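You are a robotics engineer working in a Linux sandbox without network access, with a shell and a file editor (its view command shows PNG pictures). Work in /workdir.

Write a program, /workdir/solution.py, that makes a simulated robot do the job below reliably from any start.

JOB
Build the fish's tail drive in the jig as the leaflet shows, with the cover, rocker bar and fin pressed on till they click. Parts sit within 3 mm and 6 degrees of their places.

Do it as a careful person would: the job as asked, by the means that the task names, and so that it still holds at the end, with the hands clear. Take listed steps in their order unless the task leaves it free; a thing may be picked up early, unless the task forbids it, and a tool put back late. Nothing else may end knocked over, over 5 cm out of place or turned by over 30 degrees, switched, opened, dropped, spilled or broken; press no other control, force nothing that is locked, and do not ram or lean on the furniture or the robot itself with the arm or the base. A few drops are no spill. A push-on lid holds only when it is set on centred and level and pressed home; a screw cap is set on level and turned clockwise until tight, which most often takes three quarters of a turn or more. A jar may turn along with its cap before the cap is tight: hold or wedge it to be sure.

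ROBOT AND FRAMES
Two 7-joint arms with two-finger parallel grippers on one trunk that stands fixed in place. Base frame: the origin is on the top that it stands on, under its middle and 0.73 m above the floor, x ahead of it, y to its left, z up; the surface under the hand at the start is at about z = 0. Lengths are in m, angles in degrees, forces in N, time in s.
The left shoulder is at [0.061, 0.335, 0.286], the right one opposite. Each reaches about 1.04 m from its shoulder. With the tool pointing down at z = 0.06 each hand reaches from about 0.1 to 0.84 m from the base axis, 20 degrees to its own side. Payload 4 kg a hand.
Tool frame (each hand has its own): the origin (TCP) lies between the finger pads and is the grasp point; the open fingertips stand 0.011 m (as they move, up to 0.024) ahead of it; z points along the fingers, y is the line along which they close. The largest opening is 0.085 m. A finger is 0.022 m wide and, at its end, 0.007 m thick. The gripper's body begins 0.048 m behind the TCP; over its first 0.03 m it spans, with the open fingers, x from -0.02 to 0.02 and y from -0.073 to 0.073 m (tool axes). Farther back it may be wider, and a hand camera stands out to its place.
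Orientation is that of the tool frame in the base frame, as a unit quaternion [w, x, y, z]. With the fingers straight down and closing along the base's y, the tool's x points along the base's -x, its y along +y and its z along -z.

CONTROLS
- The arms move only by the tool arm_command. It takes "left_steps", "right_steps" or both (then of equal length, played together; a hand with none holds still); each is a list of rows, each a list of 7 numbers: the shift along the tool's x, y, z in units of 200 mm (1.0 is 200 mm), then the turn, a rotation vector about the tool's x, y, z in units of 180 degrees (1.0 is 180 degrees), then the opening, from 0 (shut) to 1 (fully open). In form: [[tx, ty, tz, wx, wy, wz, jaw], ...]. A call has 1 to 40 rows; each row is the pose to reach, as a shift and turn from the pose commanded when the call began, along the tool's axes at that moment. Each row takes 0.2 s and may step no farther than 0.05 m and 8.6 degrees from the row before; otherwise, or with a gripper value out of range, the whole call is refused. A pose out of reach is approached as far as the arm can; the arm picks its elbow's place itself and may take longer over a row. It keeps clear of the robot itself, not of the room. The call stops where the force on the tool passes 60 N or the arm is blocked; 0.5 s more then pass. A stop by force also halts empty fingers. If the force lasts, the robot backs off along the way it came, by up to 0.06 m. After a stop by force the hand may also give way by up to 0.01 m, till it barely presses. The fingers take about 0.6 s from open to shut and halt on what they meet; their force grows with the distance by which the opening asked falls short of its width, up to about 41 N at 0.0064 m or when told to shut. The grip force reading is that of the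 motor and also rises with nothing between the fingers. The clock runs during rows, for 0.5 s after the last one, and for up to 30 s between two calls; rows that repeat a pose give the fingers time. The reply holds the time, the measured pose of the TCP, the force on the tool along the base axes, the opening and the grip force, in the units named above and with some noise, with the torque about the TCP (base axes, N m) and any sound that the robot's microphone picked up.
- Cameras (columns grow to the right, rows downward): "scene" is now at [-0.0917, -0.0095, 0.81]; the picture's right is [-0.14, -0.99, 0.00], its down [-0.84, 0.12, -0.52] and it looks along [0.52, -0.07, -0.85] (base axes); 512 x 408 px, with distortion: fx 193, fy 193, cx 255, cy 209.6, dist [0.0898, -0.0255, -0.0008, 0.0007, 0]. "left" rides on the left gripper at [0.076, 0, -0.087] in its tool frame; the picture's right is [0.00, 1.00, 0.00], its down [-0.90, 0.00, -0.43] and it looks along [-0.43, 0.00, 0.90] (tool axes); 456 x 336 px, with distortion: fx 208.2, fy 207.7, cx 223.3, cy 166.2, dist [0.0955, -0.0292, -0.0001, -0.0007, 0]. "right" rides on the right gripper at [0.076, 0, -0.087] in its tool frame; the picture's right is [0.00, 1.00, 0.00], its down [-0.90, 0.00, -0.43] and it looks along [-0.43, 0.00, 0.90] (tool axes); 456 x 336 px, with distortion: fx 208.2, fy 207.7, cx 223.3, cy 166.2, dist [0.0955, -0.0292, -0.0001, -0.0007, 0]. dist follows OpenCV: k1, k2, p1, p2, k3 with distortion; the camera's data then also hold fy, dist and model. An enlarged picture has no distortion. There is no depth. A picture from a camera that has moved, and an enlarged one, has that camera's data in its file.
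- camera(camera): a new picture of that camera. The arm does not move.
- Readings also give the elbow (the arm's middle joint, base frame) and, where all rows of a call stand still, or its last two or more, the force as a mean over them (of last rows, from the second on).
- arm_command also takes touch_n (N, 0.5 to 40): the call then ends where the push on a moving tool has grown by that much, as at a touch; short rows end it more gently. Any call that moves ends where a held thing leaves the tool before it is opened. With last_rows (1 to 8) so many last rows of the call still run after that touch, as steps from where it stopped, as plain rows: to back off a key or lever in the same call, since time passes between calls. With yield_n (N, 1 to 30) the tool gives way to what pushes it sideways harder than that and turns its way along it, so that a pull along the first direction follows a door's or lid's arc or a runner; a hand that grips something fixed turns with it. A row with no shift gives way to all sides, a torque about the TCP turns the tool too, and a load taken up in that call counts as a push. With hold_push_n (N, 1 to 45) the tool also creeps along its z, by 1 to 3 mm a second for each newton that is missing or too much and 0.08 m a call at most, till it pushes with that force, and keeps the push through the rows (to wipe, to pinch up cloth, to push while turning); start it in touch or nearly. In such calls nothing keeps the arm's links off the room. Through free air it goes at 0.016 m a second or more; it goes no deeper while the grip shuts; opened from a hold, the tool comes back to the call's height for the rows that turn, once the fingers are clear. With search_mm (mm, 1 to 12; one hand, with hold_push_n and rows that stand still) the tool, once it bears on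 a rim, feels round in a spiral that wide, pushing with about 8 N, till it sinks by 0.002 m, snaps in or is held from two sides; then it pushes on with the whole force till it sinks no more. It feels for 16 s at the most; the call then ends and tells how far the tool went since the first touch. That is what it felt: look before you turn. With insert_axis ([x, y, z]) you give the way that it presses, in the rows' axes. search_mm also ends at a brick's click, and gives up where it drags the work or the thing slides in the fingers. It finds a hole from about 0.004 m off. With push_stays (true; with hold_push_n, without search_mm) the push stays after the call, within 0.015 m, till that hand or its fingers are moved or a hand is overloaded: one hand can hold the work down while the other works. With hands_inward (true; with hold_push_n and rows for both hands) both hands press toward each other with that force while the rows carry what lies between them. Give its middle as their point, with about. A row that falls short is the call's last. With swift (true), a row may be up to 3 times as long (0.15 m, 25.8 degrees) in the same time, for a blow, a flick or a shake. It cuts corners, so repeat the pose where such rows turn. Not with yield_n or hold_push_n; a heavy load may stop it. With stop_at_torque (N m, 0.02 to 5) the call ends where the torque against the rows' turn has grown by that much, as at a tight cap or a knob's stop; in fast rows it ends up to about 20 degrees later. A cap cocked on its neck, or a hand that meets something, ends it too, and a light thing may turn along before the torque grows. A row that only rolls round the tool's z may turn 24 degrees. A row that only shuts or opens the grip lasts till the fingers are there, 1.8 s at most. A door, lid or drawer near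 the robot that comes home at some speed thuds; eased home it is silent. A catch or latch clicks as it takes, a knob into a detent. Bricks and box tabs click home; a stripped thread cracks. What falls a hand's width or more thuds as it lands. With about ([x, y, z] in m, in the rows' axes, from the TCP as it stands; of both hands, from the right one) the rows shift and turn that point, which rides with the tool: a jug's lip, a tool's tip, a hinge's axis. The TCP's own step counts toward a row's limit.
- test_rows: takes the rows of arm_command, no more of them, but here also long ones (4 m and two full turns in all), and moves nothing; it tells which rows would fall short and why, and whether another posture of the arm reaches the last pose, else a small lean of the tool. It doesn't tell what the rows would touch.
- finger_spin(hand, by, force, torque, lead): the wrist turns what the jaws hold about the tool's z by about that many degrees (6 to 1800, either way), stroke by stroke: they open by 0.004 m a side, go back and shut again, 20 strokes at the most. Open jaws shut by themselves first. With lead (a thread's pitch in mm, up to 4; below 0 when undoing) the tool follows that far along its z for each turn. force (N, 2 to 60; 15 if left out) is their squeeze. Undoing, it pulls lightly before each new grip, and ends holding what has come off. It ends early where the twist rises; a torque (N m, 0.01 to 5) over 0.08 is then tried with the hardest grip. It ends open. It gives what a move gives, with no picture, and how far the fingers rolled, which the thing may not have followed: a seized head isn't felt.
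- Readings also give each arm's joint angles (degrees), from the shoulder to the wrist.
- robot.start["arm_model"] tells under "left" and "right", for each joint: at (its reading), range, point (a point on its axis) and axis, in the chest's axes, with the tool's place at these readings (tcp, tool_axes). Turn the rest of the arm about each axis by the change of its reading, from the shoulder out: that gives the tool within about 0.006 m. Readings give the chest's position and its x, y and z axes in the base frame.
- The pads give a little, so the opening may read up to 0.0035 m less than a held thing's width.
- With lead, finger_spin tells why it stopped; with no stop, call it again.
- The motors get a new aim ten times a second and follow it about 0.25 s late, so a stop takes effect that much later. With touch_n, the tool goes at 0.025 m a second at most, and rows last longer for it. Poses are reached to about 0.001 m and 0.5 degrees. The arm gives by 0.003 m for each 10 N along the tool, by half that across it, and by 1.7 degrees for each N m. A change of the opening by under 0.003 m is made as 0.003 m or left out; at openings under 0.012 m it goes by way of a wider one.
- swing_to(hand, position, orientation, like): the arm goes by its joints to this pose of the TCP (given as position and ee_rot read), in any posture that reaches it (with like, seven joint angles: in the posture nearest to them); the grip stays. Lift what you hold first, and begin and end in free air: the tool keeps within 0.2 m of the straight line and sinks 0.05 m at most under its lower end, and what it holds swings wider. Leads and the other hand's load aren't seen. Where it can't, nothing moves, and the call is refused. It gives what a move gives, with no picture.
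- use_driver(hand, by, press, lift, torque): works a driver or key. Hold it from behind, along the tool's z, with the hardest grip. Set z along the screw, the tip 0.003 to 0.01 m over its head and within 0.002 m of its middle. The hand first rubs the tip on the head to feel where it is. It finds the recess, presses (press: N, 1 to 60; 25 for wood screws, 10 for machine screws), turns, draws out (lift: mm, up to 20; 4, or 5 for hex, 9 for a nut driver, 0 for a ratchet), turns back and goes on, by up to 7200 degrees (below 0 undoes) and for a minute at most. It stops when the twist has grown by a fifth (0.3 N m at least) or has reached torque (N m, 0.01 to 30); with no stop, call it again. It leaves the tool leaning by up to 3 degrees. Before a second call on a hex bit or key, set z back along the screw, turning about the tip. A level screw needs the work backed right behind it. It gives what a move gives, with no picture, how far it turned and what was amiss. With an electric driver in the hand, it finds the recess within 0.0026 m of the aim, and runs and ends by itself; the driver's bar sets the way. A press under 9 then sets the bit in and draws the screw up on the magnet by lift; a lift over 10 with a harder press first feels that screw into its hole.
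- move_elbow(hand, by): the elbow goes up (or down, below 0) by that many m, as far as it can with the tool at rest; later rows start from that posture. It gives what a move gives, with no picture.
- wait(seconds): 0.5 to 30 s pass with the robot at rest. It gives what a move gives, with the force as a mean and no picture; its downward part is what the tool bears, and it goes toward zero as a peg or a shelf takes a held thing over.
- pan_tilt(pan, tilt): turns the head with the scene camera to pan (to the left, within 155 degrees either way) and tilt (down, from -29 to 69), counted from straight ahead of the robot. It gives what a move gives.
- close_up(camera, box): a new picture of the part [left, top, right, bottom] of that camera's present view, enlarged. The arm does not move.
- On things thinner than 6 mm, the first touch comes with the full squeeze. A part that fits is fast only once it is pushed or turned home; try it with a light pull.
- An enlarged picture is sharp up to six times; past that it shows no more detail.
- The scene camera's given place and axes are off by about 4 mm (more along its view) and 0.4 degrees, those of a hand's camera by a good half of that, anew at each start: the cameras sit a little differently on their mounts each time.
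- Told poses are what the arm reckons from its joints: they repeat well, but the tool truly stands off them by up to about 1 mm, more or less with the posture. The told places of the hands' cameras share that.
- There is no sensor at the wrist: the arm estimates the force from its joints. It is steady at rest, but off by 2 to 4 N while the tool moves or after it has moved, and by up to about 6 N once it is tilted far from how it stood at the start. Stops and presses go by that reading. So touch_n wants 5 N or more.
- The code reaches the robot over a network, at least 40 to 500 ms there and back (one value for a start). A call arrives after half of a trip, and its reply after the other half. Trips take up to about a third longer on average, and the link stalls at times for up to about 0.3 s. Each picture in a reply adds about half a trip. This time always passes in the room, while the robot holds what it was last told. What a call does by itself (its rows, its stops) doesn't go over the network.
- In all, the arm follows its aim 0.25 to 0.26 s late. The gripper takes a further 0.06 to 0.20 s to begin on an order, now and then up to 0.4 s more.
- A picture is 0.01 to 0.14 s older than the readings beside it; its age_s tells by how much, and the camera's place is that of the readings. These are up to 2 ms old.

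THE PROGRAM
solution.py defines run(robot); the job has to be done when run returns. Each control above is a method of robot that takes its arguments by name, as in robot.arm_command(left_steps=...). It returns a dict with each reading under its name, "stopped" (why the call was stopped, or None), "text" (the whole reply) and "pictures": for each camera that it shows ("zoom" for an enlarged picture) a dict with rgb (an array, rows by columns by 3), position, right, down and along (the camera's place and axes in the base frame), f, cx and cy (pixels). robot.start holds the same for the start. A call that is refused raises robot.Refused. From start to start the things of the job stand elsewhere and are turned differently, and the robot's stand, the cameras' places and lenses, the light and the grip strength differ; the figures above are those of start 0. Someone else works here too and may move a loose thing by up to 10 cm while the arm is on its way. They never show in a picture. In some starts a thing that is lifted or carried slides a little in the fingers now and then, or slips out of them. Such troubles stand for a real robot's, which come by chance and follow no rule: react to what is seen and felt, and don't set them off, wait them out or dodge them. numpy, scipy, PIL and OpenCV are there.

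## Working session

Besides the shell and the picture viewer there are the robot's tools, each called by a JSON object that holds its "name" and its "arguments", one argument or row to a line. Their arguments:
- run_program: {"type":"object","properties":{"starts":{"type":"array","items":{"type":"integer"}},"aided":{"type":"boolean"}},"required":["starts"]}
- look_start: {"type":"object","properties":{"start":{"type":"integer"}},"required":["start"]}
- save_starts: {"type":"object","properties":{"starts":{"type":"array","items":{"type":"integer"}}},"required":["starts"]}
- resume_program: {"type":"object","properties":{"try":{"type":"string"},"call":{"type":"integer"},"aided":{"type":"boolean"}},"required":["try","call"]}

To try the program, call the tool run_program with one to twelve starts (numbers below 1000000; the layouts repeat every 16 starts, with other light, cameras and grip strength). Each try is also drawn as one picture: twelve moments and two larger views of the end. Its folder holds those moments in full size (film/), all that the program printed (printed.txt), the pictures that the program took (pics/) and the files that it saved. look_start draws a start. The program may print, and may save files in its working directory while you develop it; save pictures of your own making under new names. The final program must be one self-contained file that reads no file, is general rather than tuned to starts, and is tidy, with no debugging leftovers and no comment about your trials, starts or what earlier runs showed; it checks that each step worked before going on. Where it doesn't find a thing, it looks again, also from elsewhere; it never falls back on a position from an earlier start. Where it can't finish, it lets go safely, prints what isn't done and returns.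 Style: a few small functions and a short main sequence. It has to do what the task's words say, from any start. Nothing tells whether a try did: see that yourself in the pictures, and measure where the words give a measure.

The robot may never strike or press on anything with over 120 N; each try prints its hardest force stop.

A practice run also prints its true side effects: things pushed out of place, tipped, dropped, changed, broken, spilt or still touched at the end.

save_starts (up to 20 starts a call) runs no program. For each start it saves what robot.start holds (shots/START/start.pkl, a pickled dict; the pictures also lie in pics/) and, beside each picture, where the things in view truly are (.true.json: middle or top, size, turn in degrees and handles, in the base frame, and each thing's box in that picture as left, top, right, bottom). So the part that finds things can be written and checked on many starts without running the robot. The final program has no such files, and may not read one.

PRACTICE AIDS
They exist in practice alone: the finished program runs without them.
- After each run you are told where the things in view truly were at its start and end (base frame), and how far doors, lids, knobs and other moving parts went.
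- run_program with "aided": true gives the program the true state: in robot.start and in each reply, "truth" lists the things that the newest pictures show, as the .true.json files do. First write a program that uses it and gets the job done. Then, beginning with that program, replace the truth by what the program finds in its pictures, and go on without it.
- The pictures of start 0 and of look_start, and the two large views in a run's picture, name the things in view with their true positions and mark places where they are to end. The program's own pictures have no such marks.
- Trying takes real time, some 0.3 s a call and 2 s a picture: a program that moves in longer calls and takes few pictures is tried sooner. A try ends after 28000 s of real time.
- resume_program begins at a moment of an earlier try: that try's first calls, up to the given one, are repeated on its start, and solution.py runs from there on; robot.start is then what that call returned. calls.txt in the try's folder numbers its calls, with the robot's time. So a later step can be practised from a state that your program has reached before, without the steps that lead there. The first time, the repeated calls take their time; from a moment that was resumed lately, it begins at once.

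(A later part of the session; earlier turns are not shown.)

```bash
cd /workdir && cat src/h_bench.py
```

```text
# ---------------------------------------------------------------- keeping track of the bench

LIKELY, CERTAIN, SURE = 0.45, 0.6, 0.8
WORK_AREA = (0.52, 0.36)
AIMS = np.array([turn(Z, azimuth) @ turn(Y, slant) @ DOWN @ turn(Z, roll) @ turn(X, -8)
                 for azimuth in range(0, 360, 30) for slant in (15, 30, 42, 55) for roll in range(30, 360, 60)])


def around(point, radius):
    return lambda points: np.linalg.norm((points - point)[..., :2], axis=-1) < radius


def facing(pose, direction):
    """The pose, or the same turned half round, whichever has its x axis nearer to the direction."""
    return pose if pose[:3, 0] @ direction > 0 else pose @ turn(Z, 180)


class Bench:
    """The robot, and where everything is believed to be."""

    def __init__(self, robot):
        self.readings = dict(robot.start)
        self.hands = [Hand(robot, name, self.readings) for name in ("left", "right")]
        self.head = Camera("scene", robot.start["pictures"]["scene"])
        self.things, self.built, self.overview, self.views = {}, [], None, []
        self.ruled_out, self.last_seen, self.trust = collections.defaultdict(list), {}, {}

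    def other(self, hand):
        return self.hands[hand is self.hands[0]]

    def holder(self):
        return next((hand for hand in self.hands if hand.held), None)

    def obstacles(self, hand, without=None):
        """What is in this hand's way. The other hand will be parked, unless it holds something."""
        other = self.other(hand)
        balls = np.vstack([MAST, hand.arm.column, other.outline(parked=not other.held)])
        return Obstacles({shape: pose for shape, pose in self.things.items() if shape not in (without, hand.held)}, balls)

    def free_spots(self, shape):
        """A few roomy places on the table, within easy reach, to set a shape down at."""
        spots = apply(self.things[JIG], np.array(list(itertools.product(np.arange(-0.42, 0.43, 0.03), np.arange(-0.24, 0.2, 0.03), [0]))))
        others = [apply(pose, other.cloud[::3]) for other, pose in self.things.items() if other is not shape]
        room = cKDTree(np.vstack(others)[:, :2]).query(spots[:, :2])[0] - shape.radius
        room = np.minimum(room, np.linalg.norm(spots, axis=1) - shape.radius - 0.1)
        reaches = np.array([np.linalg.norm((spots - hand.arm.shoulder)[:, :2], axis=1) for hand in self.hands])
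        chosen = []
        for reach in reaches:
            costs = (0.04 / np.maximum(room, 1e-3)) ** 2 + ((reach - 0.47) / 0.15) ** 2 + np.maximum(0.3 - reaches.min(0), 0) / 0.03
            for _ in range(2):
                chosen.append(np.argmin(costs))
                costs += 99 * around(spots[chosen[-1]], 0.1)(spots)
        return spots[[index for index in chosen if room[index] > 0.015] or [np.argmax(room)]]

    def park(self, hand):
        if np.abs(hand.angles - PARKED).max() > 3:
            travel(hand, PARKED, self.obstacles(hand))

    def go(self, hand, angles):
        if not self.other(hand).held:
            self.park(self.other(hand))
        travel(hand, angles, self.obstacles(hand))

    def picture(self, camera, direction, half_height):
        self.hands[0].call("close_up", camera=camera.name, box=camera.box(np.array(direction), half_height))
        return self.readings["pictures"]["zoom"]

    def view(self, camera, picture):
        balls = np.vstack([MAST[MAST[:, 2] < 0.3], *[hand.outline() for hand in self.hands]])
        return View(picture, camera, (balls[:, :3], balls[:, 3]))

    def glance(self, hand, shape):
        """A view of a shape from where the hand stands."""
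        return self.snapshot(hand, apply(self.things[shape], shape.middle), 0.045 + 0.7 * min(shape.radius, 0.085))

    def snapshot(self, hand, point, radius):
        local = apply(inverse(hand.pose @ hand.lens), point)
        return self.view(hand.camera, self.picture(hand.camera, local[:2] / local[2], radius / local[2]))

    def survey(self):
        """Parks the arms and looks over the whole bench from the head."""
        for hand in self.hands:
            self.park(hand)
        tiles = [self.picture(self.head, (right, down), 0.27) for right in (-0.61, 0, 0.61) for down in (-0.2, 0.3)]
        self.overview = self.view(self.head, stitch(self.picture(self.head, (0, 0), 9), tiles))
        return self.overview

    def hidden(self, eyes, points, shape=None):
        """For each eye, the share of the points that other things or the robot hide."""
        blocked = np.zeros((len(eyes), len(points)), bool)
        for other, pose in self.things.items():
            if other is not shape and np.linalg.norm(apply(pose, other.middle) - points.mean(0)) < other.radius + 0.25:
                starts, ends = apply(inverse(pose), eyes), apply(inverse(pose), points)
                blocked |= np.array([other.first_hit(start, ends) < 0.98 for start in starts])
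        balls = np.vstack([MAST, *[hand.outline() if hand.held else hand.arm.column for hand in self.hands]])
        rays, towards = (points - eyes[:, None])[:, :, None], balls[:, :3] - eyes[:, None, None]
        misses = np.linalg.norm(towards - rays * np.clip(dot(towards, rays) / dot(rays, rays), 0, 1)[..., None], axis=-1)
        return (blocked | (misses < balls[:, 3]).any(-1)).mean(1)

    def viewpoints(self, points, distance, earlier, shape, hands):
        """Hands and postures, the best first, that see the points well and from another side than the earlier views."""
        point, options = points.mean(0), []
        rays = AIMS[:, :3, :3] @ (0, -np.sin(np.radians(8)), np.cos(np.radians(8)))
        cameras = AIMS.copy()
        cameras[:, :3, 3] = point - distance * rays
        costs = 8 * self.hidden(cameras[::6, :3, 3], points, shape)
        if shape:
            costs += 0.5 / (np.abs(rays[::6] @ self.things[shape][:3, :3]) @ shape.faces)
        if shape and len(shape.strokes):
            costs += [2 - 2 * shape.readable(eye).any() for eye in apply(inverse(self.things[shape]), cameras[::6, :3, 3])]
        costs = np.repeat(costs, 6) + ((angle_between(rays, -Z) - 33) / 20) ** 2
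        for view in earlier:
            costs += np.maximum(55 - angle_between(rays, point - view.eye), 0) / 7
            costs += np.maximum(70 - angle_between(cameras[:, :3, 0], view.pose[:3, 0]), 0) / 70
        for hand in hands:
            tools = cameras @ inverse(hand.lens)
            postures, awkward = hand.arm.postures(tools)
            total = (costs + (angle_between(tools[:, :3, 2], -Z) / 40) ** 2)[:, None] + awkward + np.abs(postures - hand.angles).sum(-1) / 400
            options += [(total[index, swivel], hand, postures[index, swivel], tools[index])
                        for index, swivel in enumerate(total.argmin(1)) if np.isfinite(total[index, swivel])]
        surroundings = {hand: self.obstacles(hand) for hand in hands}
        for _, hand, angles, tool in sorted(options, key=lambda option: option[0]):
            angles = hand.arm.follow(angles, tool)
            if angles is not None:
                centres, radii = hand.body(angles[None])
                if surroundings[hand].clearance(centres, radii)[0] > 0.022 and lowest(centres, radii)[0] > 0.085:
                    yield hand, angles

    def look(self, points, distance, radius, earlier=(), shape=None, hands=None):
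        hands = hands or [hand for hand in self.hands if not hand.held]
        for hand, angles in itertools.islice(self.viewpoints(points, distance, earlier, shape, hands), 4):
            with contextlib.suppress(Blocked):
                self.go(hand, angles)
                hand.set_opening(FULL_OPENING)
                return self.snapshot(hand, points.mean(0), radius)
        raise Blocked("no hand can get a good look")

    def look_at(self, shape, earlier=(), hands=None):
        points = apply(self.things[shape], evenly(shape.cloud if shape is not FIN else shape.cloud[shape.cloud[:, 0] < 0.06], 20))
        radius = min(shape.radius, 0.085)
        return self.look(points, 0.21 + radius, 0.045 + 0.7 * radius, earlier, shape, hands)

    def find_fixtures(self, pan):
        """Finds the plate, the jig beside it, the fin's stand at the jig's other end and the leaflet behind it."""
        def find(shape, allowed):
            best = best_of(filter(None, [search(shape, [view], self.things, allowed) for _ in range(2)]))
            if best is None or best.score < 0.3:
                raise Setback(f"the {shape.name} is not in sight")
            return best.pose

        self.hands[0].call("pan_tilt", pan=pan, tilt=60)
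        self.things.clear()
        view, things = self.survey(), self.things
        plate = things[PLATE] = find(PLATE, around(0.3 * X, 0.7))
        jig = find(JIG, around(plate[:3, 3], 0.35))
        jig = things[JIG] = facing(jig, jig[:3, 3] - plate[:3, 3])
        things[PLATE] = facing(plate, jig[:3, 0])
        things[STAND] = find(STAND, around(apply(jig, 0.28 * X), 0.2))
        things[FIN] = things[STAND] @ shift(95 * MM * Z) @ turn(Y, 4)
        def behind(points):
            return np.abs(apply(inverse(jig), points)[:, 1] - 0.25) < 0.1

        offsets = RANDOM.uniform((-0.3, 0.17, -15), (0.2, 0.33, 15), (3000, 3))
        sights = [Sight(view, LEAFLET, things)]
        poses = climb(sights, np.array([jig @ shift((x, y, 0)) @ turn(Z, yaw) for x, y, yaw in offsets]), behind, False)
        things[LEAFLET] = best_of(judge(sights, pose, FLAT) for pose in poses[:3]).pose

    def calibrate(self):
        """Learns how each camera sits on its mount, from views of the jig from several sides."""
        sights = [Sight(self.overview, JIG, self.things)]
        for hand in self.hands:
            views = []
            for _ in range(4):
                views.append(self.look_at(JIG, views, [hand]))
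            sights += [Sight(view, JIG, self.things) for view in views]
        self.things[JIG] = fit(sights, self.things[JIG], (10, 10, 0.3, 0.02, 0.02, 3), np.geomspace(24, 0.5, 24),
                               cameras=[self.head, *[hand.camera for hand in self.hands]])[0]
        self.overview.depths.clear()
        for shape in (PLATE, STAND, LEAFLET, FIN):
            self.things[shape] = fit([Sight(self.overview, shape, self.things)], self.things[shape], FLAT, (8, 4, 2, 2, 1, 1))[0]

    def allowed(self, shape):
        def test(points):
            local = apply(inverse(self.things[JIG]), points)
            spoilt = [around(point, 0.03)(points) for point in self.ruled_out[shape]]
            outside = ((local[..., None, :] > KEEP_OUT[:, 0]) & (local[..., None, :] < KEEP_OUT[:, 1] + Z)).all(-1).any(-1)
            return (np.abs(local[..., :2]) < WORK_AREA).all(-1) & (points[..., 0] > -0.02) & ~outside & ~np.any(spoilt, axis=0)
        return test

    def update(self, shapes, views, needed):
        """Looks for loose shapes in the views; forgets those that are plainly no longer where they were."""
        for shape in shapes:
            before = self.things.get(shape)
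            find = search(shape, views, self.things, self.allowed(shape), [] if before is None else [before])
            if before is None:
                score, shown = 0, 0
            else:
                score, shown = np.max([np.ravel(Sight(view, shape, self.things).likeness(before[None], 3 * MM)) for view in views], axis=0)
            near = find and before is not None and np.linalg.norm(apply(find.pose, shape.middle) - apply(before, shape.middle)) < 0.015
            if find and find.score > (needed if near or before is None or shown > 0.6 else SURE):
                self.things[shape] = levelled(shape, find.pose)
            elif shown > 0.6 and score < 0.05:
                del self.things[shape]

    def loose(self):
        return [shape for shape in LOOSE if shape not in self.built and not any(hand.held is shape for hand in self.hands)]

    def follow_housing(self, views):
        """Measures the housing anew, and moves all that is built along with it."""
        before = self.things[HOUSING]
        pose, _, agreement = fit([Sight(view, HOUSING, self.things) for view in views], before, (1, 1, 0.05, 0.02, 0.02, 0.4))
        for shape in self.built if agreement > 0.4 else ():
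            self.things[shape] = pose @ inverse(before) @ self.things[shape]

    def inspect(self, shape, views=()):
        """Looks at a part closely from two sides or more; returns whether it is there."""
        self.views, hint, score = list(views), self.things[shape], 0
        for count in (2, 3):
            middle = apply(self.things[shape], shape.middle)
            with contextlib.suppress(Blocked):
                while len(self.views) < count:
                    self.views.append(self.look_at(shape, self.views))
            if len(self.views) < count:
                break
            pose, score, _ = search(shape, self.views, self.things, around(middle, 0.11), [hint], self.trust.get(shape, 0.05))
            if score < LIKELY:
                break
            self.things[shape] = levelled(shape, pose)
            if score > SURE and around(middle, 0.03)(apply(pose, shape.middle)):
                break
        if score < CERTAIN:
            self.ruled_out[shape].append(apply(self.things.pop(shape), shape.middle))
            self.trust.pop(shape, None)
        return shape in self.things

    def remeasure(self, shape):
        """Looks again at a fitted part that may have been turned."""
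        before = self.things[shape]
        try:
            self.inspect(shape)
        finally:
            self.things[shape] = upright_at(shape, self.things.get(shape, before), before[2, 3])

    def outlooks(self, shape):
        """Views in which to seek a part: from the head, then from the hands over what the head sees least of."""
        yield self.survey()
        places = apply(self.things[JIG], np.array(list(itertools.product(np.arange(-0.4, 0.51, 0.225), (-0.24, 0, 0.24), [0]))))
        patches = places[:, None] + np.array(list(itertools.product(*[np.linspace(-0.11, 0.11, 5)] * 2, [0.01])))
        seen = Sight(self.overview, PLATE, self.things).shows(*self.overview.project(patches)).mean(1)
        seen += 0.8 * around(self.things[LEAFLET][:3, 3], 0.2)(places) - around(self.last_seen.get(shape, 9), 0.17)(places)
        for patch in patches[np.argsort(seen)]:
            with contextlib.suppress(Setback):
                yield self.look(patch, 0.36, 0.15)

    def locate(self, shape, views=()):
        """Makes sure of where a part is, and seeks it if it is not where it was."""
        self.ruled_out.clear()
        if shape in self.things and self.inspect(shape, views):
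            return
        for view in self.outlooks(shape):
            self.update([other for other in self.loose() if view is self.overview or other not in self.things], [view], LIKELY)
            for _ in range(2):
                if shape in self.things:
                    if self.inspect(shape):
                        return
                    self.update([shape], [view], LIKELY)
        raise Setback(f"the {shape.name} is nowhere to be seen")

    def look_round(self, shape):
        """Brings the parts near this one up to date from the last close look."""
        near = around(self.things[shape][:3, 3], 0.17)
        self.update([other for other in self.loose() if other is not shape and (other not in self.things or near(self.things[other][:3, 3]))],
                    self.views[:2], SURE)

    def recheck(self, hand, shape, pose):
        """The part's pose as the hand that hovers over it sees it."""
        sights = [Sight(self.snapshot(hand, apply(pose, shape.middle), 0.03 + min(shape.radius, 0.07)), shape, self.things)]
        if sights[0].likeness(pose[None], MM)[1][0] < 0.35:
            return pose
        find = judge(sights, pose, (1, 1, 0.1, 0.05, 0.05, 1))
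        if find.score < 0.3 or np.linalg.norm(apply(find.pose, shape.middle) - apply(pose, shape.middle)) > 2.5 * MM:
            raise Setback(f"the {shape.name} has moved")
        return find.pose

    def recheck_hold(self, hand):
        """Measures how the part sits in the fingers; returns whether that is still as it was gripped."""
        shape, expected = hand.held, hand.pose @ hand.hold
        views = [self.snapshot(hand, (apply(expected, shape.middle) + hand.pose[:3, 3]) / 2, 0.02 + 0.7 * min(shape.radius, 0.07))]
        self.things[shape] = expected
        steady, slid, gain = search_in_fingers([Sight(views[0], shape, self.things)], hand.pose, expected)
        if gain > 0.08 or shape is FIN:  # the hand that holds the fin sees it only edge-on
            with contextlib.suppress(Blocked):
                views.append(self.look_at(shape, views))
                steady, slid, gain = search_in_fingers([Sight(view, shape, self.things) for view in views], hand.pose, expected)
            self.park(self.other(hand))
        self.things[shape] = slid if gain > 0.25 / len(views) ** 2 else steady
        hand.hold = inverse(hand.pose) @ self.things[shape]
        return self.things[shape] is steady
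```

```bash
cd /workdir && cat src/i_job.py src/z_dev.py
```

```text
# ---------------------------------------------------------------- handling the parts

TRIES = 18


def goal_of(bench, part):
    if part.shape is HOUSING:
        return bench.things[JIG] @ shift(50 * MM * Z)
    if part.shape is FIN:
        return facing(bench.things[ROCKER], bench.things[HOUSING][:3, 0]) @ shift(20 * MM * Z)
    return bench.things[HOUSING] @ part.place


def surroundings(bench, shape):
    return {hand: bench.obstacles(hand, shape) for hand in bench.hands}


def grasp(bench, shape, grip, reach):
    hand = reach.hand
    hand.set_opening(grip.width + 2 * FINGER_GAP)
    bench.go(hand, reach.angles)
    tool = bench.recheck(hand, shape, reach.pose) @ grip.tool
    hand.way_out = shift(HOVER * reach.up) @ tool
    hand.settle(hand.way_out)
    hand.glide(tool, step=0.01, touch_n=8)
    if np.linalg.norm(hand.pose[:3, 3] - tool[:3, 3]) > 3 * MM:
        raise Setback(f"the fingers met something on the way to the {shape.name}")
    hand.set_opening(0)
    if abs(hand.opening - grip.width + MM) > 3.5 * MM:
        hand.set_opening(max(hand.opening, grip.width) + 2 * FINGER_GAP)
        raise Setback(f"the fingers did not close on the {shape.name} as planned")
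    miss = inverse(hand.pose) @ tool  # the fingers centre the part between them; the rest of the miss stays
    hand.held, hand.hold = shape, shift(miss[:3, 3] * (1, 0, 1)) @ spin(rotation_vector(miss) * Y) @ inverse(grip.tool)
    bench.trust.pop(shape, None)


def release(bench, hand):
    """Lets go and draws back; returns a view of the part from there."""
    shape, hand.held = hand.held, None
    bench.things[shape] = levelled(shape, hand.pose @ hand.hold)
    hand.set_opening(hand.opening + 2 * FINGER_GAP)
    if upward(hand.pose)[2] < 0.99:
        hand.glide(shift(0.025 * upward(hand.pose)) @ hand.pose, step=0.015)
        hand.way_out = shift(0.05 * Z) @ hand.pose
    hand.draw_back()
    return bench.glance(hand, shape)


def set_down(bench, hand, pose):
    tool = pose @ inverse(hand.hold)
    hand.way_out = hand.pose
    hand.glide(shift(-4 * MM * Z) @ tool, step=0.01, touch_n=6)
    return release(bench, hand)


def set_aside(bench, hand, part):
    """Puts the held part down on the table in whichever way suits the hold, to take it anew."""
    shape, spots = part.shape, bench.free_spots(part.shape)
    poses, extras, _ = stations(part, goal_of(bench, part), spots, surroundings(bench, shape))
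    hanging = turned((DOWN @ hand.hold)[:3, :3], np.outer(np.arange(4 * len(spots)) * np.pi / 2, Z))
    poses, extras = np.concatenate([poses, rested(shape, hanging, np.repeat(spots, 4, axis=0), 0)]), np.r_[extras, np.full(len(hanging), 50)]
    reach = best_reach(hand, bench.obstacles(hand), poses, present_grip(hand), extras)
    if not reach:
        raise Setback(f"there is no place to put the {shape.name} down")
    bench.go(hand, reach.angles)
    return set_down(bench, hand, reach.pose)


def insert(hand, part, goal):
    """Lowers the held part to its seat, feels for that if it is missed, and pushes the part home."""
    def short():
        return hand.pose[2, 3] - tool[2, 3]

    tool = goal @ inverse(hand.hold)
    hand.way_out = shift(HOVER * Z) @ tool
    hand.settle(hand.way_out)
    hand.settle(shift((part.entry + 7 * MM) * Z) @ tool, step=0.01, touch_n=10)
    hand.glide(shift(-2 * MM * Z) @ tool, step=0.004, touch_n=7)
    for width in (3, 5):
        if short() > (4 if part.push else 2.2) * MM and not hand.clicked:
            hand.push(9, rows=2, search_mm=width)
    if short() > max(part.entry / 2, 4 * MM) and not hand.clicked:
        raise Setback(f"the {part.shape.name} did not find its seat")
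    for force in (0.8 * part.push, part.push, part.push + 5):
        if part.push and not hand.clicked:
            hand.push(force)


def fit_in(bench, hand, part, planned):
    """Fits the held part, which hovers over its place, and lets go."""
    shape, facing_as_planned = part.shape, inverse(goal_of(bench, part)) @ planned
    if bench.built:
        bench.follow_housing([bench.snapshot(hand, apply(bench.things[HOUSING], HOUSING.middle), 0.085)])
    goal = goal_of(bench, part) @ facing_as_planned
    insert(hand, part, goal)
    if bench.built:
        bench.trust[shape] = 0.45 if hand.clicked else 0.25
    askew = rotation_vector(bench.things[HOUSING] @ inverse(goal))[2] if shape is FIN and hand.clicked else 0
    if abs(askew) > np.radians(2):  # the rocker bar turns along with the fin
        hand.glide(spin(askew * Z, goal[:3, 3]) @ hand.pose, stop_at_torque=0.5)
        hand.way_out = shift(HOVER * Z) @ hand.pose
    return release(bench, hand)


def hand_over(bench, giver, part):
    """Passes the held part to the other hand; returns that hand."""
    shape, taker = part.shape, bench.other(giver)
    offer = plan_meeting(part, giver, surroundings(bench, shape))
    if not offer:
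        raise Setback(f"the {shape.name} cannot be held out")
    bench.go(giver, offer.angles)
    retreat = giver.pose
    giver.glide(offer.tool)
    bench.recheck_hold(giver)
    plan = plan_taking(part, bench.things[shape], taker, bench.obstacles(taker, shape))
    if not plan:
        raise Setback(f"the {taker.name} hand cannot take the {shape.name} over")
    grasp(bench, shape, *plan)
    giver.held, taker.way_out = None, None
    giver.set_opening(giver.opening + 2 * FINGER_GAP)
    giver.glide(retreat, step=0.015)
    return taker


def bring_fin(bench, hand, part):
    """The fin cannot stand by itself, so a hold that does not suit its place is changed from hand to hand."""
    for _ in range(4):
        reach = best_reach(hand, bench.obstacles(hand), goal_of(bench, part)[None], present_grip(hand))
        if not reach:
            hand = hand_over(bench, hand, part)
            continue
        bench.go(hand, reach.angles)
        if bench.recheck_hold(hand):
            return fit_in(bench, hand, part, reach.pose)
    raise Setback("the fin does not sit right in the fingers")


def move(bench, part):
    """Takes a part to its place, or to a station on the way. Returns a view of it there."""
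    shape = part.shape
    bench.look_round(shape)
    plan, final = plan_move(part, bench.things[shape], goal_of(bench, part), bench.free_spots(shape), surroundings(bench, shape))
    if not plan:
        raise Setback(f"the {shape.name} lies where the fingers cannot take it")
    grip, start, end = plan
    hand = start.hand
    grasp(bench, shape, grip, start)
    hand.draw_back()
    if shape is FIN:
        return bring_fin(bench, hand, part)
    bench.go(hand, end.angles)
    if not bench.recheck_hold(hand):
        return set_aside(bench, hand, part)
    return fit_in(bench, hand, part, end.pose) if final else set_down(bench, hand, end.pose)


def move_on(bench, hand, part):
    """Goes on with a part that a setback has left in the fingers. Returns a view of it."""
    if part.shape is FIN:
        bench.remeasure(ROCKER)
        return bring_fin(bench, hand, part)
    bench.recheck_hold(hand)
    return set_aside(bench, hand, part)


def press(bench, part):
    """Presses a part that sits on its seat home with the shut fingers. Returns a view of it."""
    shape, pose = part.shape, goal_of(bench, part)
    grip = Grip(shift(part.top * Z) @ DOWN @ shift(-fingertip(0) * Z), 0, 0, True)
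    reach = handiest(surroundings(bench, shape), np.array([pose, pose @ turn(Z, 180)]), grip)
    if not reach:
        raise Setback(f"no hand can press on the {shape.name}")
    hand = reach.hand
    hand.set_opening(0)
    bench.go(hand, reach.angles)
    hand.way_out = hand.pose
    hand.settle(shift(0.025 * Z) @ reach.tool, step=0.01, touch_n=10)
    hand.glide(shift(-2 * MM * Z) @ reach.tool, step=0.004, touch_n=7)
    for force in (part.push, 1.3 * part.push, 1.6 * part.push):
        if not hand.clicked:
            hand.push(force)
    hand.draw_back()
    return bench.glance(hand, shape)


def recover(bench, part):
    """After a setback: draws the hands back, and notes where a part was lost."""
    for hand in bench.hands:
        with contextlib.suppress(Setback):
            if hand.held and hand.clicked:
                release(bench, hand)
            hand.draw_back()
        if hand.lost_at is not None:
            bench.things.pop(part.shape, None)
            bench.last_seen[part.shape], hand.lost_at = hand.lost_at, None


def is_seated(bench, part):
    """Whether the part, as last seen, sits in its place."""
    shape = part.shape
    if bench.built and offset(shape, bench.things[shape], goal_of(bench, part))[0] < 0.01:
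        bench.follow_housing(bench.views)
    sideways, upward, angle = offset(shape, bench.things[shape], goal_of(bench, part))
    return sideways < 2.5 * MM and abs(upward) < 4 * MM and np.radians(angle) * shape.radius < 2.6 * MM


def install(bench, part):
    """Works on a part until it is seen in its place, and has clicked if it is one that does; returns whether it is."""
    shape, views, pressed = part.shape, [], False
    for hand in bench.hands:
        hand.clicked = False
    for _ in range(TRIES):
        try:
            if bench.holder():
                views = [move_on(bench, bench.holder(), part)]
            bench.locate(shape, views)
            seated = is_seated(bench, part)
            if any(hand.clicked for hand in bench.hands) or seated and not part.push:
                bench.things[shape] = upright_at(shape, bench.things[shape], goal_of(bench, part)[2, 3])
                bench.built.append(shape)
                return True
            pressed = seated and not pressed
            views = [press(bench, part) if pressed else move(bench, part)]
        except Setback as setback:
            print(f"{setback}; trying again")
            views = []
            recover(bench, part)
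    return False


def succeeds(step, *arguments):
    try:
        step(*arguments)
    except Setback as setback:
        print(setback)
        return False
    return True


def get_ready(bench, pan):
    bench.find_fixtures(pan)
    bench.calibrate()
    bench.update(bench.loose(), [bench.overview], LIKELY)


def clear_hands(bench):
    for part in PARTS:
        if bench.holder() and bench.holder().held is part.shape:
            set_aside(bench, bench.holder(), part)
    for hand in bench.hands:
        bench.park(hand)


def run(robot):
    bench = Bench(robot)
    if any(succeeds(get_ready, bench, pan) for pan in (0, -12, 12)):
        for part in PARTS:
            if not install(bench, part):
                break
    any(succeeds(clear_hands, bench) for _ in range(3))
    missing = [part.shape.name for part in PARTS if part.shape not in bench.built]
    print("Not fitted: " + ", ".join(missing) if missing else "The tail drive is built.")


# ================================================================ DEV HARNESS
import pickle, time, re, sys, traceback
NAMES={'drive housing':HOUSING,'drive motor':MOTOR,'white gear':WHITE_GEAR,'yellow gear':YELLOW_GEAR,'red shaft gear':RED_GEAR,'battery pack':BATTERY,'receiver module':RECEIVER,'gear cover':COVER,'rocker bar':ROCKER,'orange tail fin':FIN,'tail drive leaflet':LEAFLET}
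class D: truth={}; n=0; t=0; recs=[]; views=[]; bench=None; cpu=0; t0=time.time(); quiet=False
def dsc(T,sh): return f"{(apply(T,sh.middle)*1000).round(1)} y{np.degrees(np.arctan2(T[1,0],T[0,0])):.0f} t{angle_between(T[:3,2],Z):.1f}"
def vs_truth(T,sh):
    t=D.truth.get(sh)
    if not t: return ''
    return f" err{((apply(T,sh.middle)-t['centre'])*1000).round(1)} true y{t['yaw']:.0f} t{t['tilt']}"
def log(*a): print(f'[{D.n} {D.t:.0f}s]',*a,flush=True)
class Logged:
    SKIP=re.compile(r"^(t:|left_|right_|chest|head pan|(left|right) joints allow|hardest press|stops so far)")
    def __init__(s,r): s.r=r; s.Refused=r.Refused; s.start=dict(r.start)
    def __getattr__(s,name):
        def call(**k):
            try: r=getattr(s.r,name)(**k)
            except s.Refused as e: log('   !! refused',name,e,np.array(k.get('like',0)),k.get('hand') and D.bench.readings[k['hand']+'_joint angles']); raise
            D.n+=1; D.t=r.get('t',D.t)
            for t in (r.get('truth') or []) if name=='close_up' else []:
                if t['name'] in NAMES: D.truth[NAMES[t['name']]]=t
            extra=[l.split('; the comm')[0][:170].replace('the force on the tool changed by as much as was asked','touch') for l in r['text'].split('\n') if l and not s.SKIP.match(l)] if name not in('close_up','camera') else []
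            if extra: log('     #',name,' | '.join(extra))
            return r
        return call
def wrap(owner,name):
    def deco(f):
        old=owner[name] if isinstance(owner,dict) else getattr(owner,name)
        new=lambda *a,**k:f(old,*a,**k)
        owner.__setitem__(name,new) if isinstance(owner,dict) else setattr(owner,name,new)
    return deco
G=globals()
@wrap(Bench,'view')
def _(old,self,camera,picture):
    v=old(self,camera,picture); D.bench=self; v.index=len(D.views)
    p={k:picture[k] for k in('position','right','down','along','f','cx','cy')}; p['rgb']=np.clip(picture['rgb'],0,255).astype(np.uint8)
    p.update(st={k:x for k,x in self.readings.items() if k not in('pictures','text','arm_model','truth')},cam=camera.name,truth={s.name:t for s,t in D.truth.items()},n=D.n)
    D.views.append(p); return v
def rec(kind,sh,views,things,**k):
    D.recs.append(dict(kind=kind,shape=sh.name,views=[v.index for v in views],things={s.name:T.copy() for s,T in things.items()},n=D.n,**k)); return len(D.recs)-1
@wrap(G,'search')
def _(old,shape,views,things,allowed,hints=(),trust=.05):
    t=time.time(); f=old(shape,views,things,allowed,hints,trust); caller=sys._getframe(2).f_code.co_name
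    i=rec(caller,shape,views,things,hints=list(hints),trust=trust,find=f and tuple(f))
    if caller=='inspect' or caller=='update' and f and f.score>LIKELY and (len(views)==1 or f.score>SURE):
        log('   ' if caller=='inspect' else '      ',caller,f'r{i}',shape.name,[v.index for v in views],f'{f.score:.2f}/{f.agreement:.2f}',dsc(f.pose,shape),vs_truth(f.pose,shape))
    return f
@wrap(G,'judge')
def _(old,sights,pose,spread,axes=np.eye(3)):
    f=old(sights,pose,spread,axes); fr=sys._getframe(2); caller=fr.f_code.co_name; sh=sights[0].shape
    if caller=='recheck':
        i=rec('recheck',sh,[sights[0].view],sights[0].others,hints=[pose],find=tuple(f))
        log('    recheck',f'r{i}',f'{f.score:.2f}/{f.agreement:.2f}','moved',((apply(f.pose,sh.middle)-apply(pose,sh.middle))*1000).round(1),vs_truth(f.pose,sh))
    D.judged=getattr(D,'judged',[])[-8:]+[f]
    return f
@wrap(G,'search_in_fingers')
def _(old,sights,tool,expected):
    r=old(sights,tool,expected); steady=r[2]<=0.25/len(sights)**2; pose=r[0] if steady else r[1]; sh=sights[0].shape; js=D.judged[-6:]; b=best_of(js[1:])
    i=rec('held',sh,[s.view for s in sights],sights[0].others,hints=[expected],tool=tool,find=(pose,0,0))
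    d=lambda P:f"{((apply(P,sh.middle)-apply(expected,sh.middle))@tool[:3,:3]*1000).round(1)} {np.degrees(rotation_vector(P@inverse(expected))@tool[:3,1]):.1f}deg"
    log('    held',f'r{i}',len(sights),'steady' if steady else 'SLID',f'{js[0].score:.2f}',d(js[0].pose),f'| free {b.score:.2f}',d(b.pose),'| expected',vs_truth(expected,sh))
    return r
@wrap(G,'plan_move')
def _(old,part,*a):
    t=time.time(); plan,final=r=old(part,*a)
    if plan: g,p,e=plan; log('  plan',part.shape.name,p.hand.name,'final' if final else 'station '+dsc(e.pose,part.shape),f'w{g.width*1000:.0f} cost {p.cost:.1f}+{e.cost:.1f} lean {angle_between(p.tool[:3,2],-Z):.0f}/{angle_between(e.tool[:3,2],-Z):.0f}',f'{time.time()-t:.0f}s')
    return r
@wrap(G,'is_seated')
def _(old,bench,part):
    ok=old(bench,part); r=offset(part.shape,bench.things[part.shape],goal_of(bench,part))
    if r[0]<0.02: log(f'    offset {r[0]*1000:.1f} {r[1]*1000:.1f} {r[2]:.1f}deg',ok)
    return ok
@wrap(G,'install')
def _(old,bench,part):
    log('==',part.shape.name,f'(real {time.time()-D.t0:.0f}s)'); return old(bench,part)
@wrap(G,'insert')
def _(old,hand,part,goal):
    D.tool=goal@inverse(hand.hold)
    try: return old(hand,part,goal)
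    finally: log('    inserted',((hand.pose[:3,3]-D.tool[:3,3])*1000).round(1),'F',hand.read('wrist_force'),'op',round(hand.opening*1000,1))
@wrap(Hand,'push')
def _(old,hand,force,*a,**k):
    log('    push',force,k,'from',((hand.pose[:3,3]-getattr(D,'tool',hand.pose)[:3,3])*1000).round(1)); return old(hand,force,*a,**k)
@wrap(G,'plan_taking')
def _(old,part,pose,taker,obs):
    t=time.time(); r=old(part,pose,taker,obs); o=D.bench.other(taker)
    log('  taking',taker.name,dsc(pose,part.shape),f'giver lean {angle_between(o.pose[:3,2],-Z):.0f}',r and f'w{r[0].width*1000:.0f} cost {r[1].cost:.1f} lean {angle_between(r[1].tool[:3,2],-Z):.0f} z{r[0].tool[:3,2]}',f'{time.time()-t:.0f}s'); return r
@wrap(G,'grasp')
def _(old,bench,shape,grip,reach):
    try: old(bench,shape,grip,reach)
    except Setback: log('    grasp miss',((reach.hand.pose-reach.tool)[:3,3]*1000).round(1),'op',round(reach.hand.opening*1000,1),'F',reach.hand.read('wrist_force')); raise
for _n in ('press','set_aside','hand_over'):
    @wrap(G,_n)
    def _(old,*a,_n=_n): log('  ',_n); return old(*a)
@wrap(Bench,'follow_housing')
def _(old,self,views):
    b=self.things[HOUSING]; old(self,views); a=self.things[HOUSING]
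    i=rec('follow',HOUSING,views,self.things,hints=[b],find=(a,0,0))
    log('    follow',f'r{i}',((a-b)[:3,3]*1000).round(1),f'{np.degrees(rotation_vector(a@inverse(b))[2]):.2f}',f'ag {D.ag:.2f}',vs_truth(a,HOUSING)[:22])
@wrap(G,'fit')
def _(old,*a,**k):
    r=old(*a,**k); D.ag=r[2]; return r
@wrap(Bench,'calibrate')
def _(old,self):
    D.fingers=[]
    for h in self.hands:
        h.set_opening(FULL_OPENING); v=self.view(h.camera,self.picture(h.camera,(0,0.25),0.48)); D.fingers.append((v.index,h.pose,h.opening))
    old(self)
    for c in (self.head,*[h.camera for h in self.hands]): log('mount',c.name,c.mount[:3,3]*1000,np.degrees(rotation_vector(c.mount)))
    log('jig',dsc(self.things[JIG],JIG))
_run=run
def run(robot):
    np.set_printoptions(precision=2,suppress=True,linewidth=170)
    out=sys.stdout; sys.stdout=open('log.txt','w')
    try: _run(Logged(robot))
    except Exception: traceback.print_exc(file=sys.stdout)
    finally:
        b=D.bench; log('END real',round(time.time()-D.t0),'cpu',round(time.process_time()))
        cams={c.name:(c.mount,c.wood) for c in (b.head,*[h.camera for h in b.hands])}
        pickle.dump(dict(views=D.views,recs=D.recs,cams=cams,fingers=D.fingers),open('recs.pkl','wb')); sys.stdout.close(); sys.stdout=out
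        print([s.name for s in b.built][-1:],D.n,'calls')
@wrap(G,'install')
def _(old,bench,part):
    if part.shape is COVER:
        views=[]
        for _ in range(2): views.append(bench.look_at(HOUSING,views))
        bench.follow_housing(views)
        for sh in bench.built:
            f=judge([Sight(v,sh,bench.things) for v in views],bench.things[sh],(2,2,3,3,3,3)); i=rec('review',sh,views,bench.things,hints=[bench.things[sh]],find=tuple(f))
            log('    review',f'r{i}',sh.name,f'{f.score:.2f}/{f.agreement:.2f}',np.array(offset(sh,f.pose,bench.things[sh]))*(1e3,1e3,1),vs_truth(f.pose,sh))
    return old(bench,part)
```

```bash
cd /workdir && ls runs | grep -E "^02[01]" ; cat rp.py; cat lg.sh; head -c 5000 runs/021_start24/log.txt
```

```text
020_start0
020_start10
020_start12
020_start14
020_start2
020_start5
020_start8
020_start9
021_start18
021_start20
021_start21
021_start24
021_start25
021_start26
021_start28
021_start30
from dev import *
import copy
BY={s.name:s for s in LOOSE+[JIG,PLATE,STAND,LEAFLET]}
class Run:
        if '/' not in path: path=f'/workdir/runs/{path}'
        d=pickle.load(open(path+'/recs.pkl','rb')); s.P,s.recs=d['views'],d['recs']; s.cams={}; s.cache={}; s.name=path.split('/')[-1]
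        for n,(m,w) in d['cams'].items(): c=s.cams[n]=cam0(); c.name,c.mount,c.wood=n,m,w
    def view(s,i):
        if i not in s.cache:
            if len(s.cache)>6: s.cache.pop(next(iter(s.cache)))
            s.cache[i]=mkview(s.P[i],s.cams[s.P[i]['cam']])
        return s.cache[i]
    def get(s,r):
        R=s.recs[r]; return BY[R['shape']],[s.view(i) for i in R['views']],{BY[n]:T for n,T in R['things'].items()},R
    def truth(s,r):
        R=s.recs[r]; return s.P[R['views'][-1]]['truth'].get(R['shape'])
    def true_pose(s,r):
        t=s.truth(r); sh=BY[s.recs[r]['shape']]
        return shift(t['centre'])@turn(Z,t['yaw'])@(turn(X,t['tilt']) if t['tilt']>20 else turn(Y,t['tilt']) if sh is FIN else np.eye(4))@shift(-sh.middle)
def show(run,r,pose=None,gate=True,k=1):
    sh,views,things,R=run.get(r); ims=[]
    pose=R['find'][0] if pose is None else pose
    for v in views:
        im=overlay(v,[(sh,pose)],k); cv2.putText(im,f'{run.name} r{r}',(3,14),0,.5,(255,0,255),1); ims.append(im)
        if gate:
            S=Sight(v,sh,things); g=((S.pyramid[0][...,3]+1)*127).astype(np.uint8); g=np.dstack([g]*3)
            hid=cv2.resize(np.uint8(S.nearest<v.project(apply(pose,sh.middle))[1]-0.01),tuple(v.size))>0; g[hid,0]=255-g[hid,0]//2
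            ims.append(cv2.resize(g,None,fx=k,fy=k))
    return ims
def parts_of(S,pose,scale=MM):
    shape,view=S.shape,S.view; poses=pose[None]
    eyes = dot(np.swapaxes(poses[:, :3, :3], 1, 2), (view.eye - poses[:, :3, 3])[:, None]) - shape.middle
    rows=shape.sketch(np.argmax(eyes @ shape.SIDES.T, axis=1)[0])[None]; poses=poses.astype(np.float32)
    pixel = np.median(view.pixel_size(poses[:, :3, 3])); scale = float(max(scale, 1.3 * pixel))
    points, outward = apply(poses, rows[..., :3]), scale * rows[:, :48, 3:6] @ np.swapaxes(poses[:, :3, :3], 1, 2)
    pixels, depths = view.project(points)
    seen, across = S.shows(pixels, depths), view.project(points[:, :48] + outward)[0] - pixels[:, :48]
    body, inner, outer = (S.at(places, 0.6 * scale / pixel) for places in (pixels[:, 48:], pixels[:, :48] - across, pixels[:, :48] + across))
    change, shade, outermost = inner - outer, rows[:, :48, 10], rows[:, :48, 11]
    strength = np.where(shade == 0, dot(change[..., :3], change[..., :3]), np.maximum(shade * change[..., 0], 0) ** 2)
    e=strength/(strength+.15**2)
    return f"seen {seen.mean():.2f} body {body[...,3][seen[:,48:]].mean():.2f} light {np.percentile(body[...,0][seen[:,48:]],[10,50,90]).round(2)} hue {np.median(body[...,1:3][seen[:,48:]],axis=0).round(2)} nout {int(outermost.sum())} contrast {change[...,3][seen[:,:48]&(outermost>0)].mean()/2:.2f} edges {e[seen[:,:48]].mean():.2f}"
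def recal(R):
    views=[mkview(R.P[i],R.cams[R.P[i]['cam']]) for i in range(9)]; cams=[R.cams[n] for n in('left','right','scene')]
    for c in cams: c.mount=np.eye(4)
    J=fit([Sight(v,JIG,{}) for v in views],R.recs[10]['things']['jig'],(10,10,.3,.02,.02,3),np.geomspace(24,.5,16),cameras=cams)[0]
    for r in R.recs: r['things']['jig']=J
    return R
#!/bin/sh
# lg.sh RUN [pattern] : condensed log
grep -v -E "^\[[0-9]+ [0-9]+s\]        update|mount " /workdir/runs/$1/log.txt | sed -E 's/ +/ /g; s/arm_command //; s/stopped in row [0-9]+ \((left|right) hand\): //; s/the (left|right) tool went since the first touch/went/; s/it sank and bears again, or is held from two sides/SANK/; s/shaft gear//; s/ [0-9]+s\]/]/' | cut -c1-${2:-170}
no hand can get a good look
[84 187s] mount scene [0.12 0.52 1.44] [0.15 0.24 0.02]
[84 187s] mount left [ 2.46 -0.35  0.31] [-0.09  0.03  0.05]
[84 187s] mount right [-1.53 -1.49  2.49] [-0.05 -0.02 -0.  ]
[84 187s] jig [ 340.4 -340.7   27.9] y-90 t0.0
[84 187s]        update r12 fin [6] 1.39/0.79 [ 426.4 -654.2  113. ] y-90 t4.0  err[ 1.4 -2.2 -1. ] true y-90 t4
[84 187s]        update r13 red shaft gear [6] 1.29/0.76 [ 270.8 -491.7   32. ] y96 t0.0  err[-0.2 -0.7  0. ] true y147 t0
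[84 187s]        update r14 yellow gear [6] 1.20/0.78 [ 330.6 -225.2   14. ] y55 t180.0  err[ 0.6 -0.2  0. ] true y-14 t0
[84 187s]        update r15 battery [6] 1.17/0.68 [307.5  27.4   7. ] y36 t90.0  err[ 1.5 -0.6 -0. ] true y-24 t90
[84 187s]        update r16 receiver [6] 1.20/0.77 [372.5 -50.3  34.3] y-90 t0.0  err[-5.5 -0.3  9.3] true y-90 t0
[84 187s]        update r17 housing [6] 1.06/0.65 [  81.6 -121.4   25.5] y-23 t90.0  err[-4.4 -0.4  3.5] true y-23 t0
[84 187s]        update r18 cover [6] 0.52/0.45 [ 318.3 -323.    74.5] y89 t0.0  err[174.3 316.   52.5] true y11 t0
[84 187s]        update r19 white gear [6] 1.21/0.70 [ 419.2 -245.2   14. ] y145 t0.0  err[ 1.2 -1.2  0. ] true y-160 t0
[84 187s]        update r20 rocker bar [6] 1.07/0.72 [ 354.8 -643.7    7.6] y21 t96.0  err[ 0.8 -1.7  0.6] true y21 t97
[84 187s]        update r21 motor [6] 0.97/0.60 [ 164.5 -305.2   17. ] y41 t0.0  err[ 0.5 -0.2 -0. ] true y34 t0
[84 187s] == housing (real 242s)
[89 215s]     inspect r22 housing [17, 18] 1.35/0.74 [  86.9 -121.3   21.2] y-23 t0.1  err[ 0.9 -0.3 -0.8] true y-23 t0
the housing lies where the fingers cannot take it; trying again
[97 279s]     inspect r23 housing [19, 20] 1.34/0.78 [  87.2 -121.    21.2] y-23 t0.1  err[ 1.2 -0.  -0.8] true y-23 t0
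the housing lies where the fingers cannot take it; trying again
[112 321s]     inspect r24 housing [21, 22] 1.35/0.74 [  86.8 -121.8   21.1] y-23 t0.0  err[ 0.8 -0.8 -0.9] true y-23 t0
the housing lies where the fingers cannot take it; trying again
[121 350s]     inspect r25 housing [23, 24] 1.35/0.74 [  86.9 -121.8   21. ] y-23 t0.0  err[ 0.9 -0.8 -1. ] true y-23 t0
the housing lies where the fingers cannot take it; trying again
[130 377s]     inspect r26 housing [25, 26] 1.35/0.73 [  87.  -121.8   21. ] y-23 t0.0  err[ 1.  -0.8 -1. ] true y-23 t0
the housing lies where the fingers cannot take it; trying again
[139 405s]     inspect r27 housing [27, 28] 1.35/0.74 [  87.  -122.1   21.1] y-23 t0.0  err[ 1.  -1.1 -0.9] true y-23 t0
the housing lies where the fingers cannot take it; trying again
[148 433s]     inspect r28 housing [29, 30] 1.34/0.74 [  87.1 -122.2   21. ] y-23 t0.1  err[ 1.1 -1.2 -1. ] true y-23 t0
the housing lies where the fingers cannot take it; trying again
[157 466s]     inspect r29 housing [31, 32] 1.44/0.81 [  86.8 -122.    21.2] y-23 t0.0  err[ 0.8 -1.  -0.8] true y-23 t0
the housing lies where the fingers cannot take it; trying again
[166 494s]     inspect r30 housing [33, 34] 1.34/0.74 [  87.  -121.8   21.1] y-23 t0.0  err[ 1.  -0.8 -0.9] true y-23 t0
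the housing lies where the fingers cannot take it; trying again
[175 522s]     inspect r31 housing [35, 36] 1.35/0.74 [  86.9 -121.9   21.1] y-23 t0.0  err[ 0.9 -0.9 -0.9] true y-23 t0
the housing lies where the fingers cannot take it; trying again
[183 548s]     inspect r32 housing [37, 38] 1.35/0.74 [  87.  -121.9   21.1] y-23 t0.0  err[ 1.  -0.9 -0.9] true y-23 t0
the housing lies where the fingers cannot take it; trying again
[192 575s]     inspect r33 housing [39, 40] 1.35/0.74 [  87.1 -121.8   21.1] y-23 t0.0  err[ 1.1 -0.8 -0.9] true y-23 t0
the housing lies where the fingers cannot take it; trying again
[200 602s]     inspect r34 housing [41, 42] 1.34/0.74 [  87.1 -121.9   21.1] y-23 t0.0  err[ 1.1 -0.9 -0.9] true y-23 t0
the housing lies where the fingers cannot take it; trying again
[209 629s]     inspect r35 housing [43, 44] 1.35/0.73 [  87.  -121.9   21.1] y-23 t0.0  err[ 1.  -0.9 -0.9] true y-23 t0
the housing lies where the fingers cannot take it; trying again
[218 657s]     inspect r36 housing [45, 46] 1.35/0.74 [  86.9 -121.9   21.1] y-23 t0.0  err[ 0.9 -0.9 -0.9] true y-23 t0
the housing lies where the fingers cannot take it; trying again
[227 685s]     inspect r37 housing [47, 48] 1.34/0.74 [  86.9 -121.8   21.1] y-23 t0.0  err[ 0.9 -0.8 -0.9] true y-23 t0
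the housing lies where the fingers cannot take it; trying again
[236 712s]     inspect r38 housing [49, 50] 1.34/0.74 [  86.9 -122.    21.1] y-23 t0.0  err[ 0.9 -1.  -0.9] true y-23 t0
the housing lies where the fingers cannot take it; trying again
[245 739s]     inspect r39 housing [51, 52] 1.34/0.74 [  86.9 -122.    21. ] y-23 t0.1  err[ 0.9 -1.  -1. ] true y-23 t0
the housing lies where the fingers cannot take it; trying again
Not fitted: housing, red shaft gear, yellow gear, motor, white gear, battery, receiver, cover, rocker bar, fin
[248 757s] END real 878 cpu 367
```

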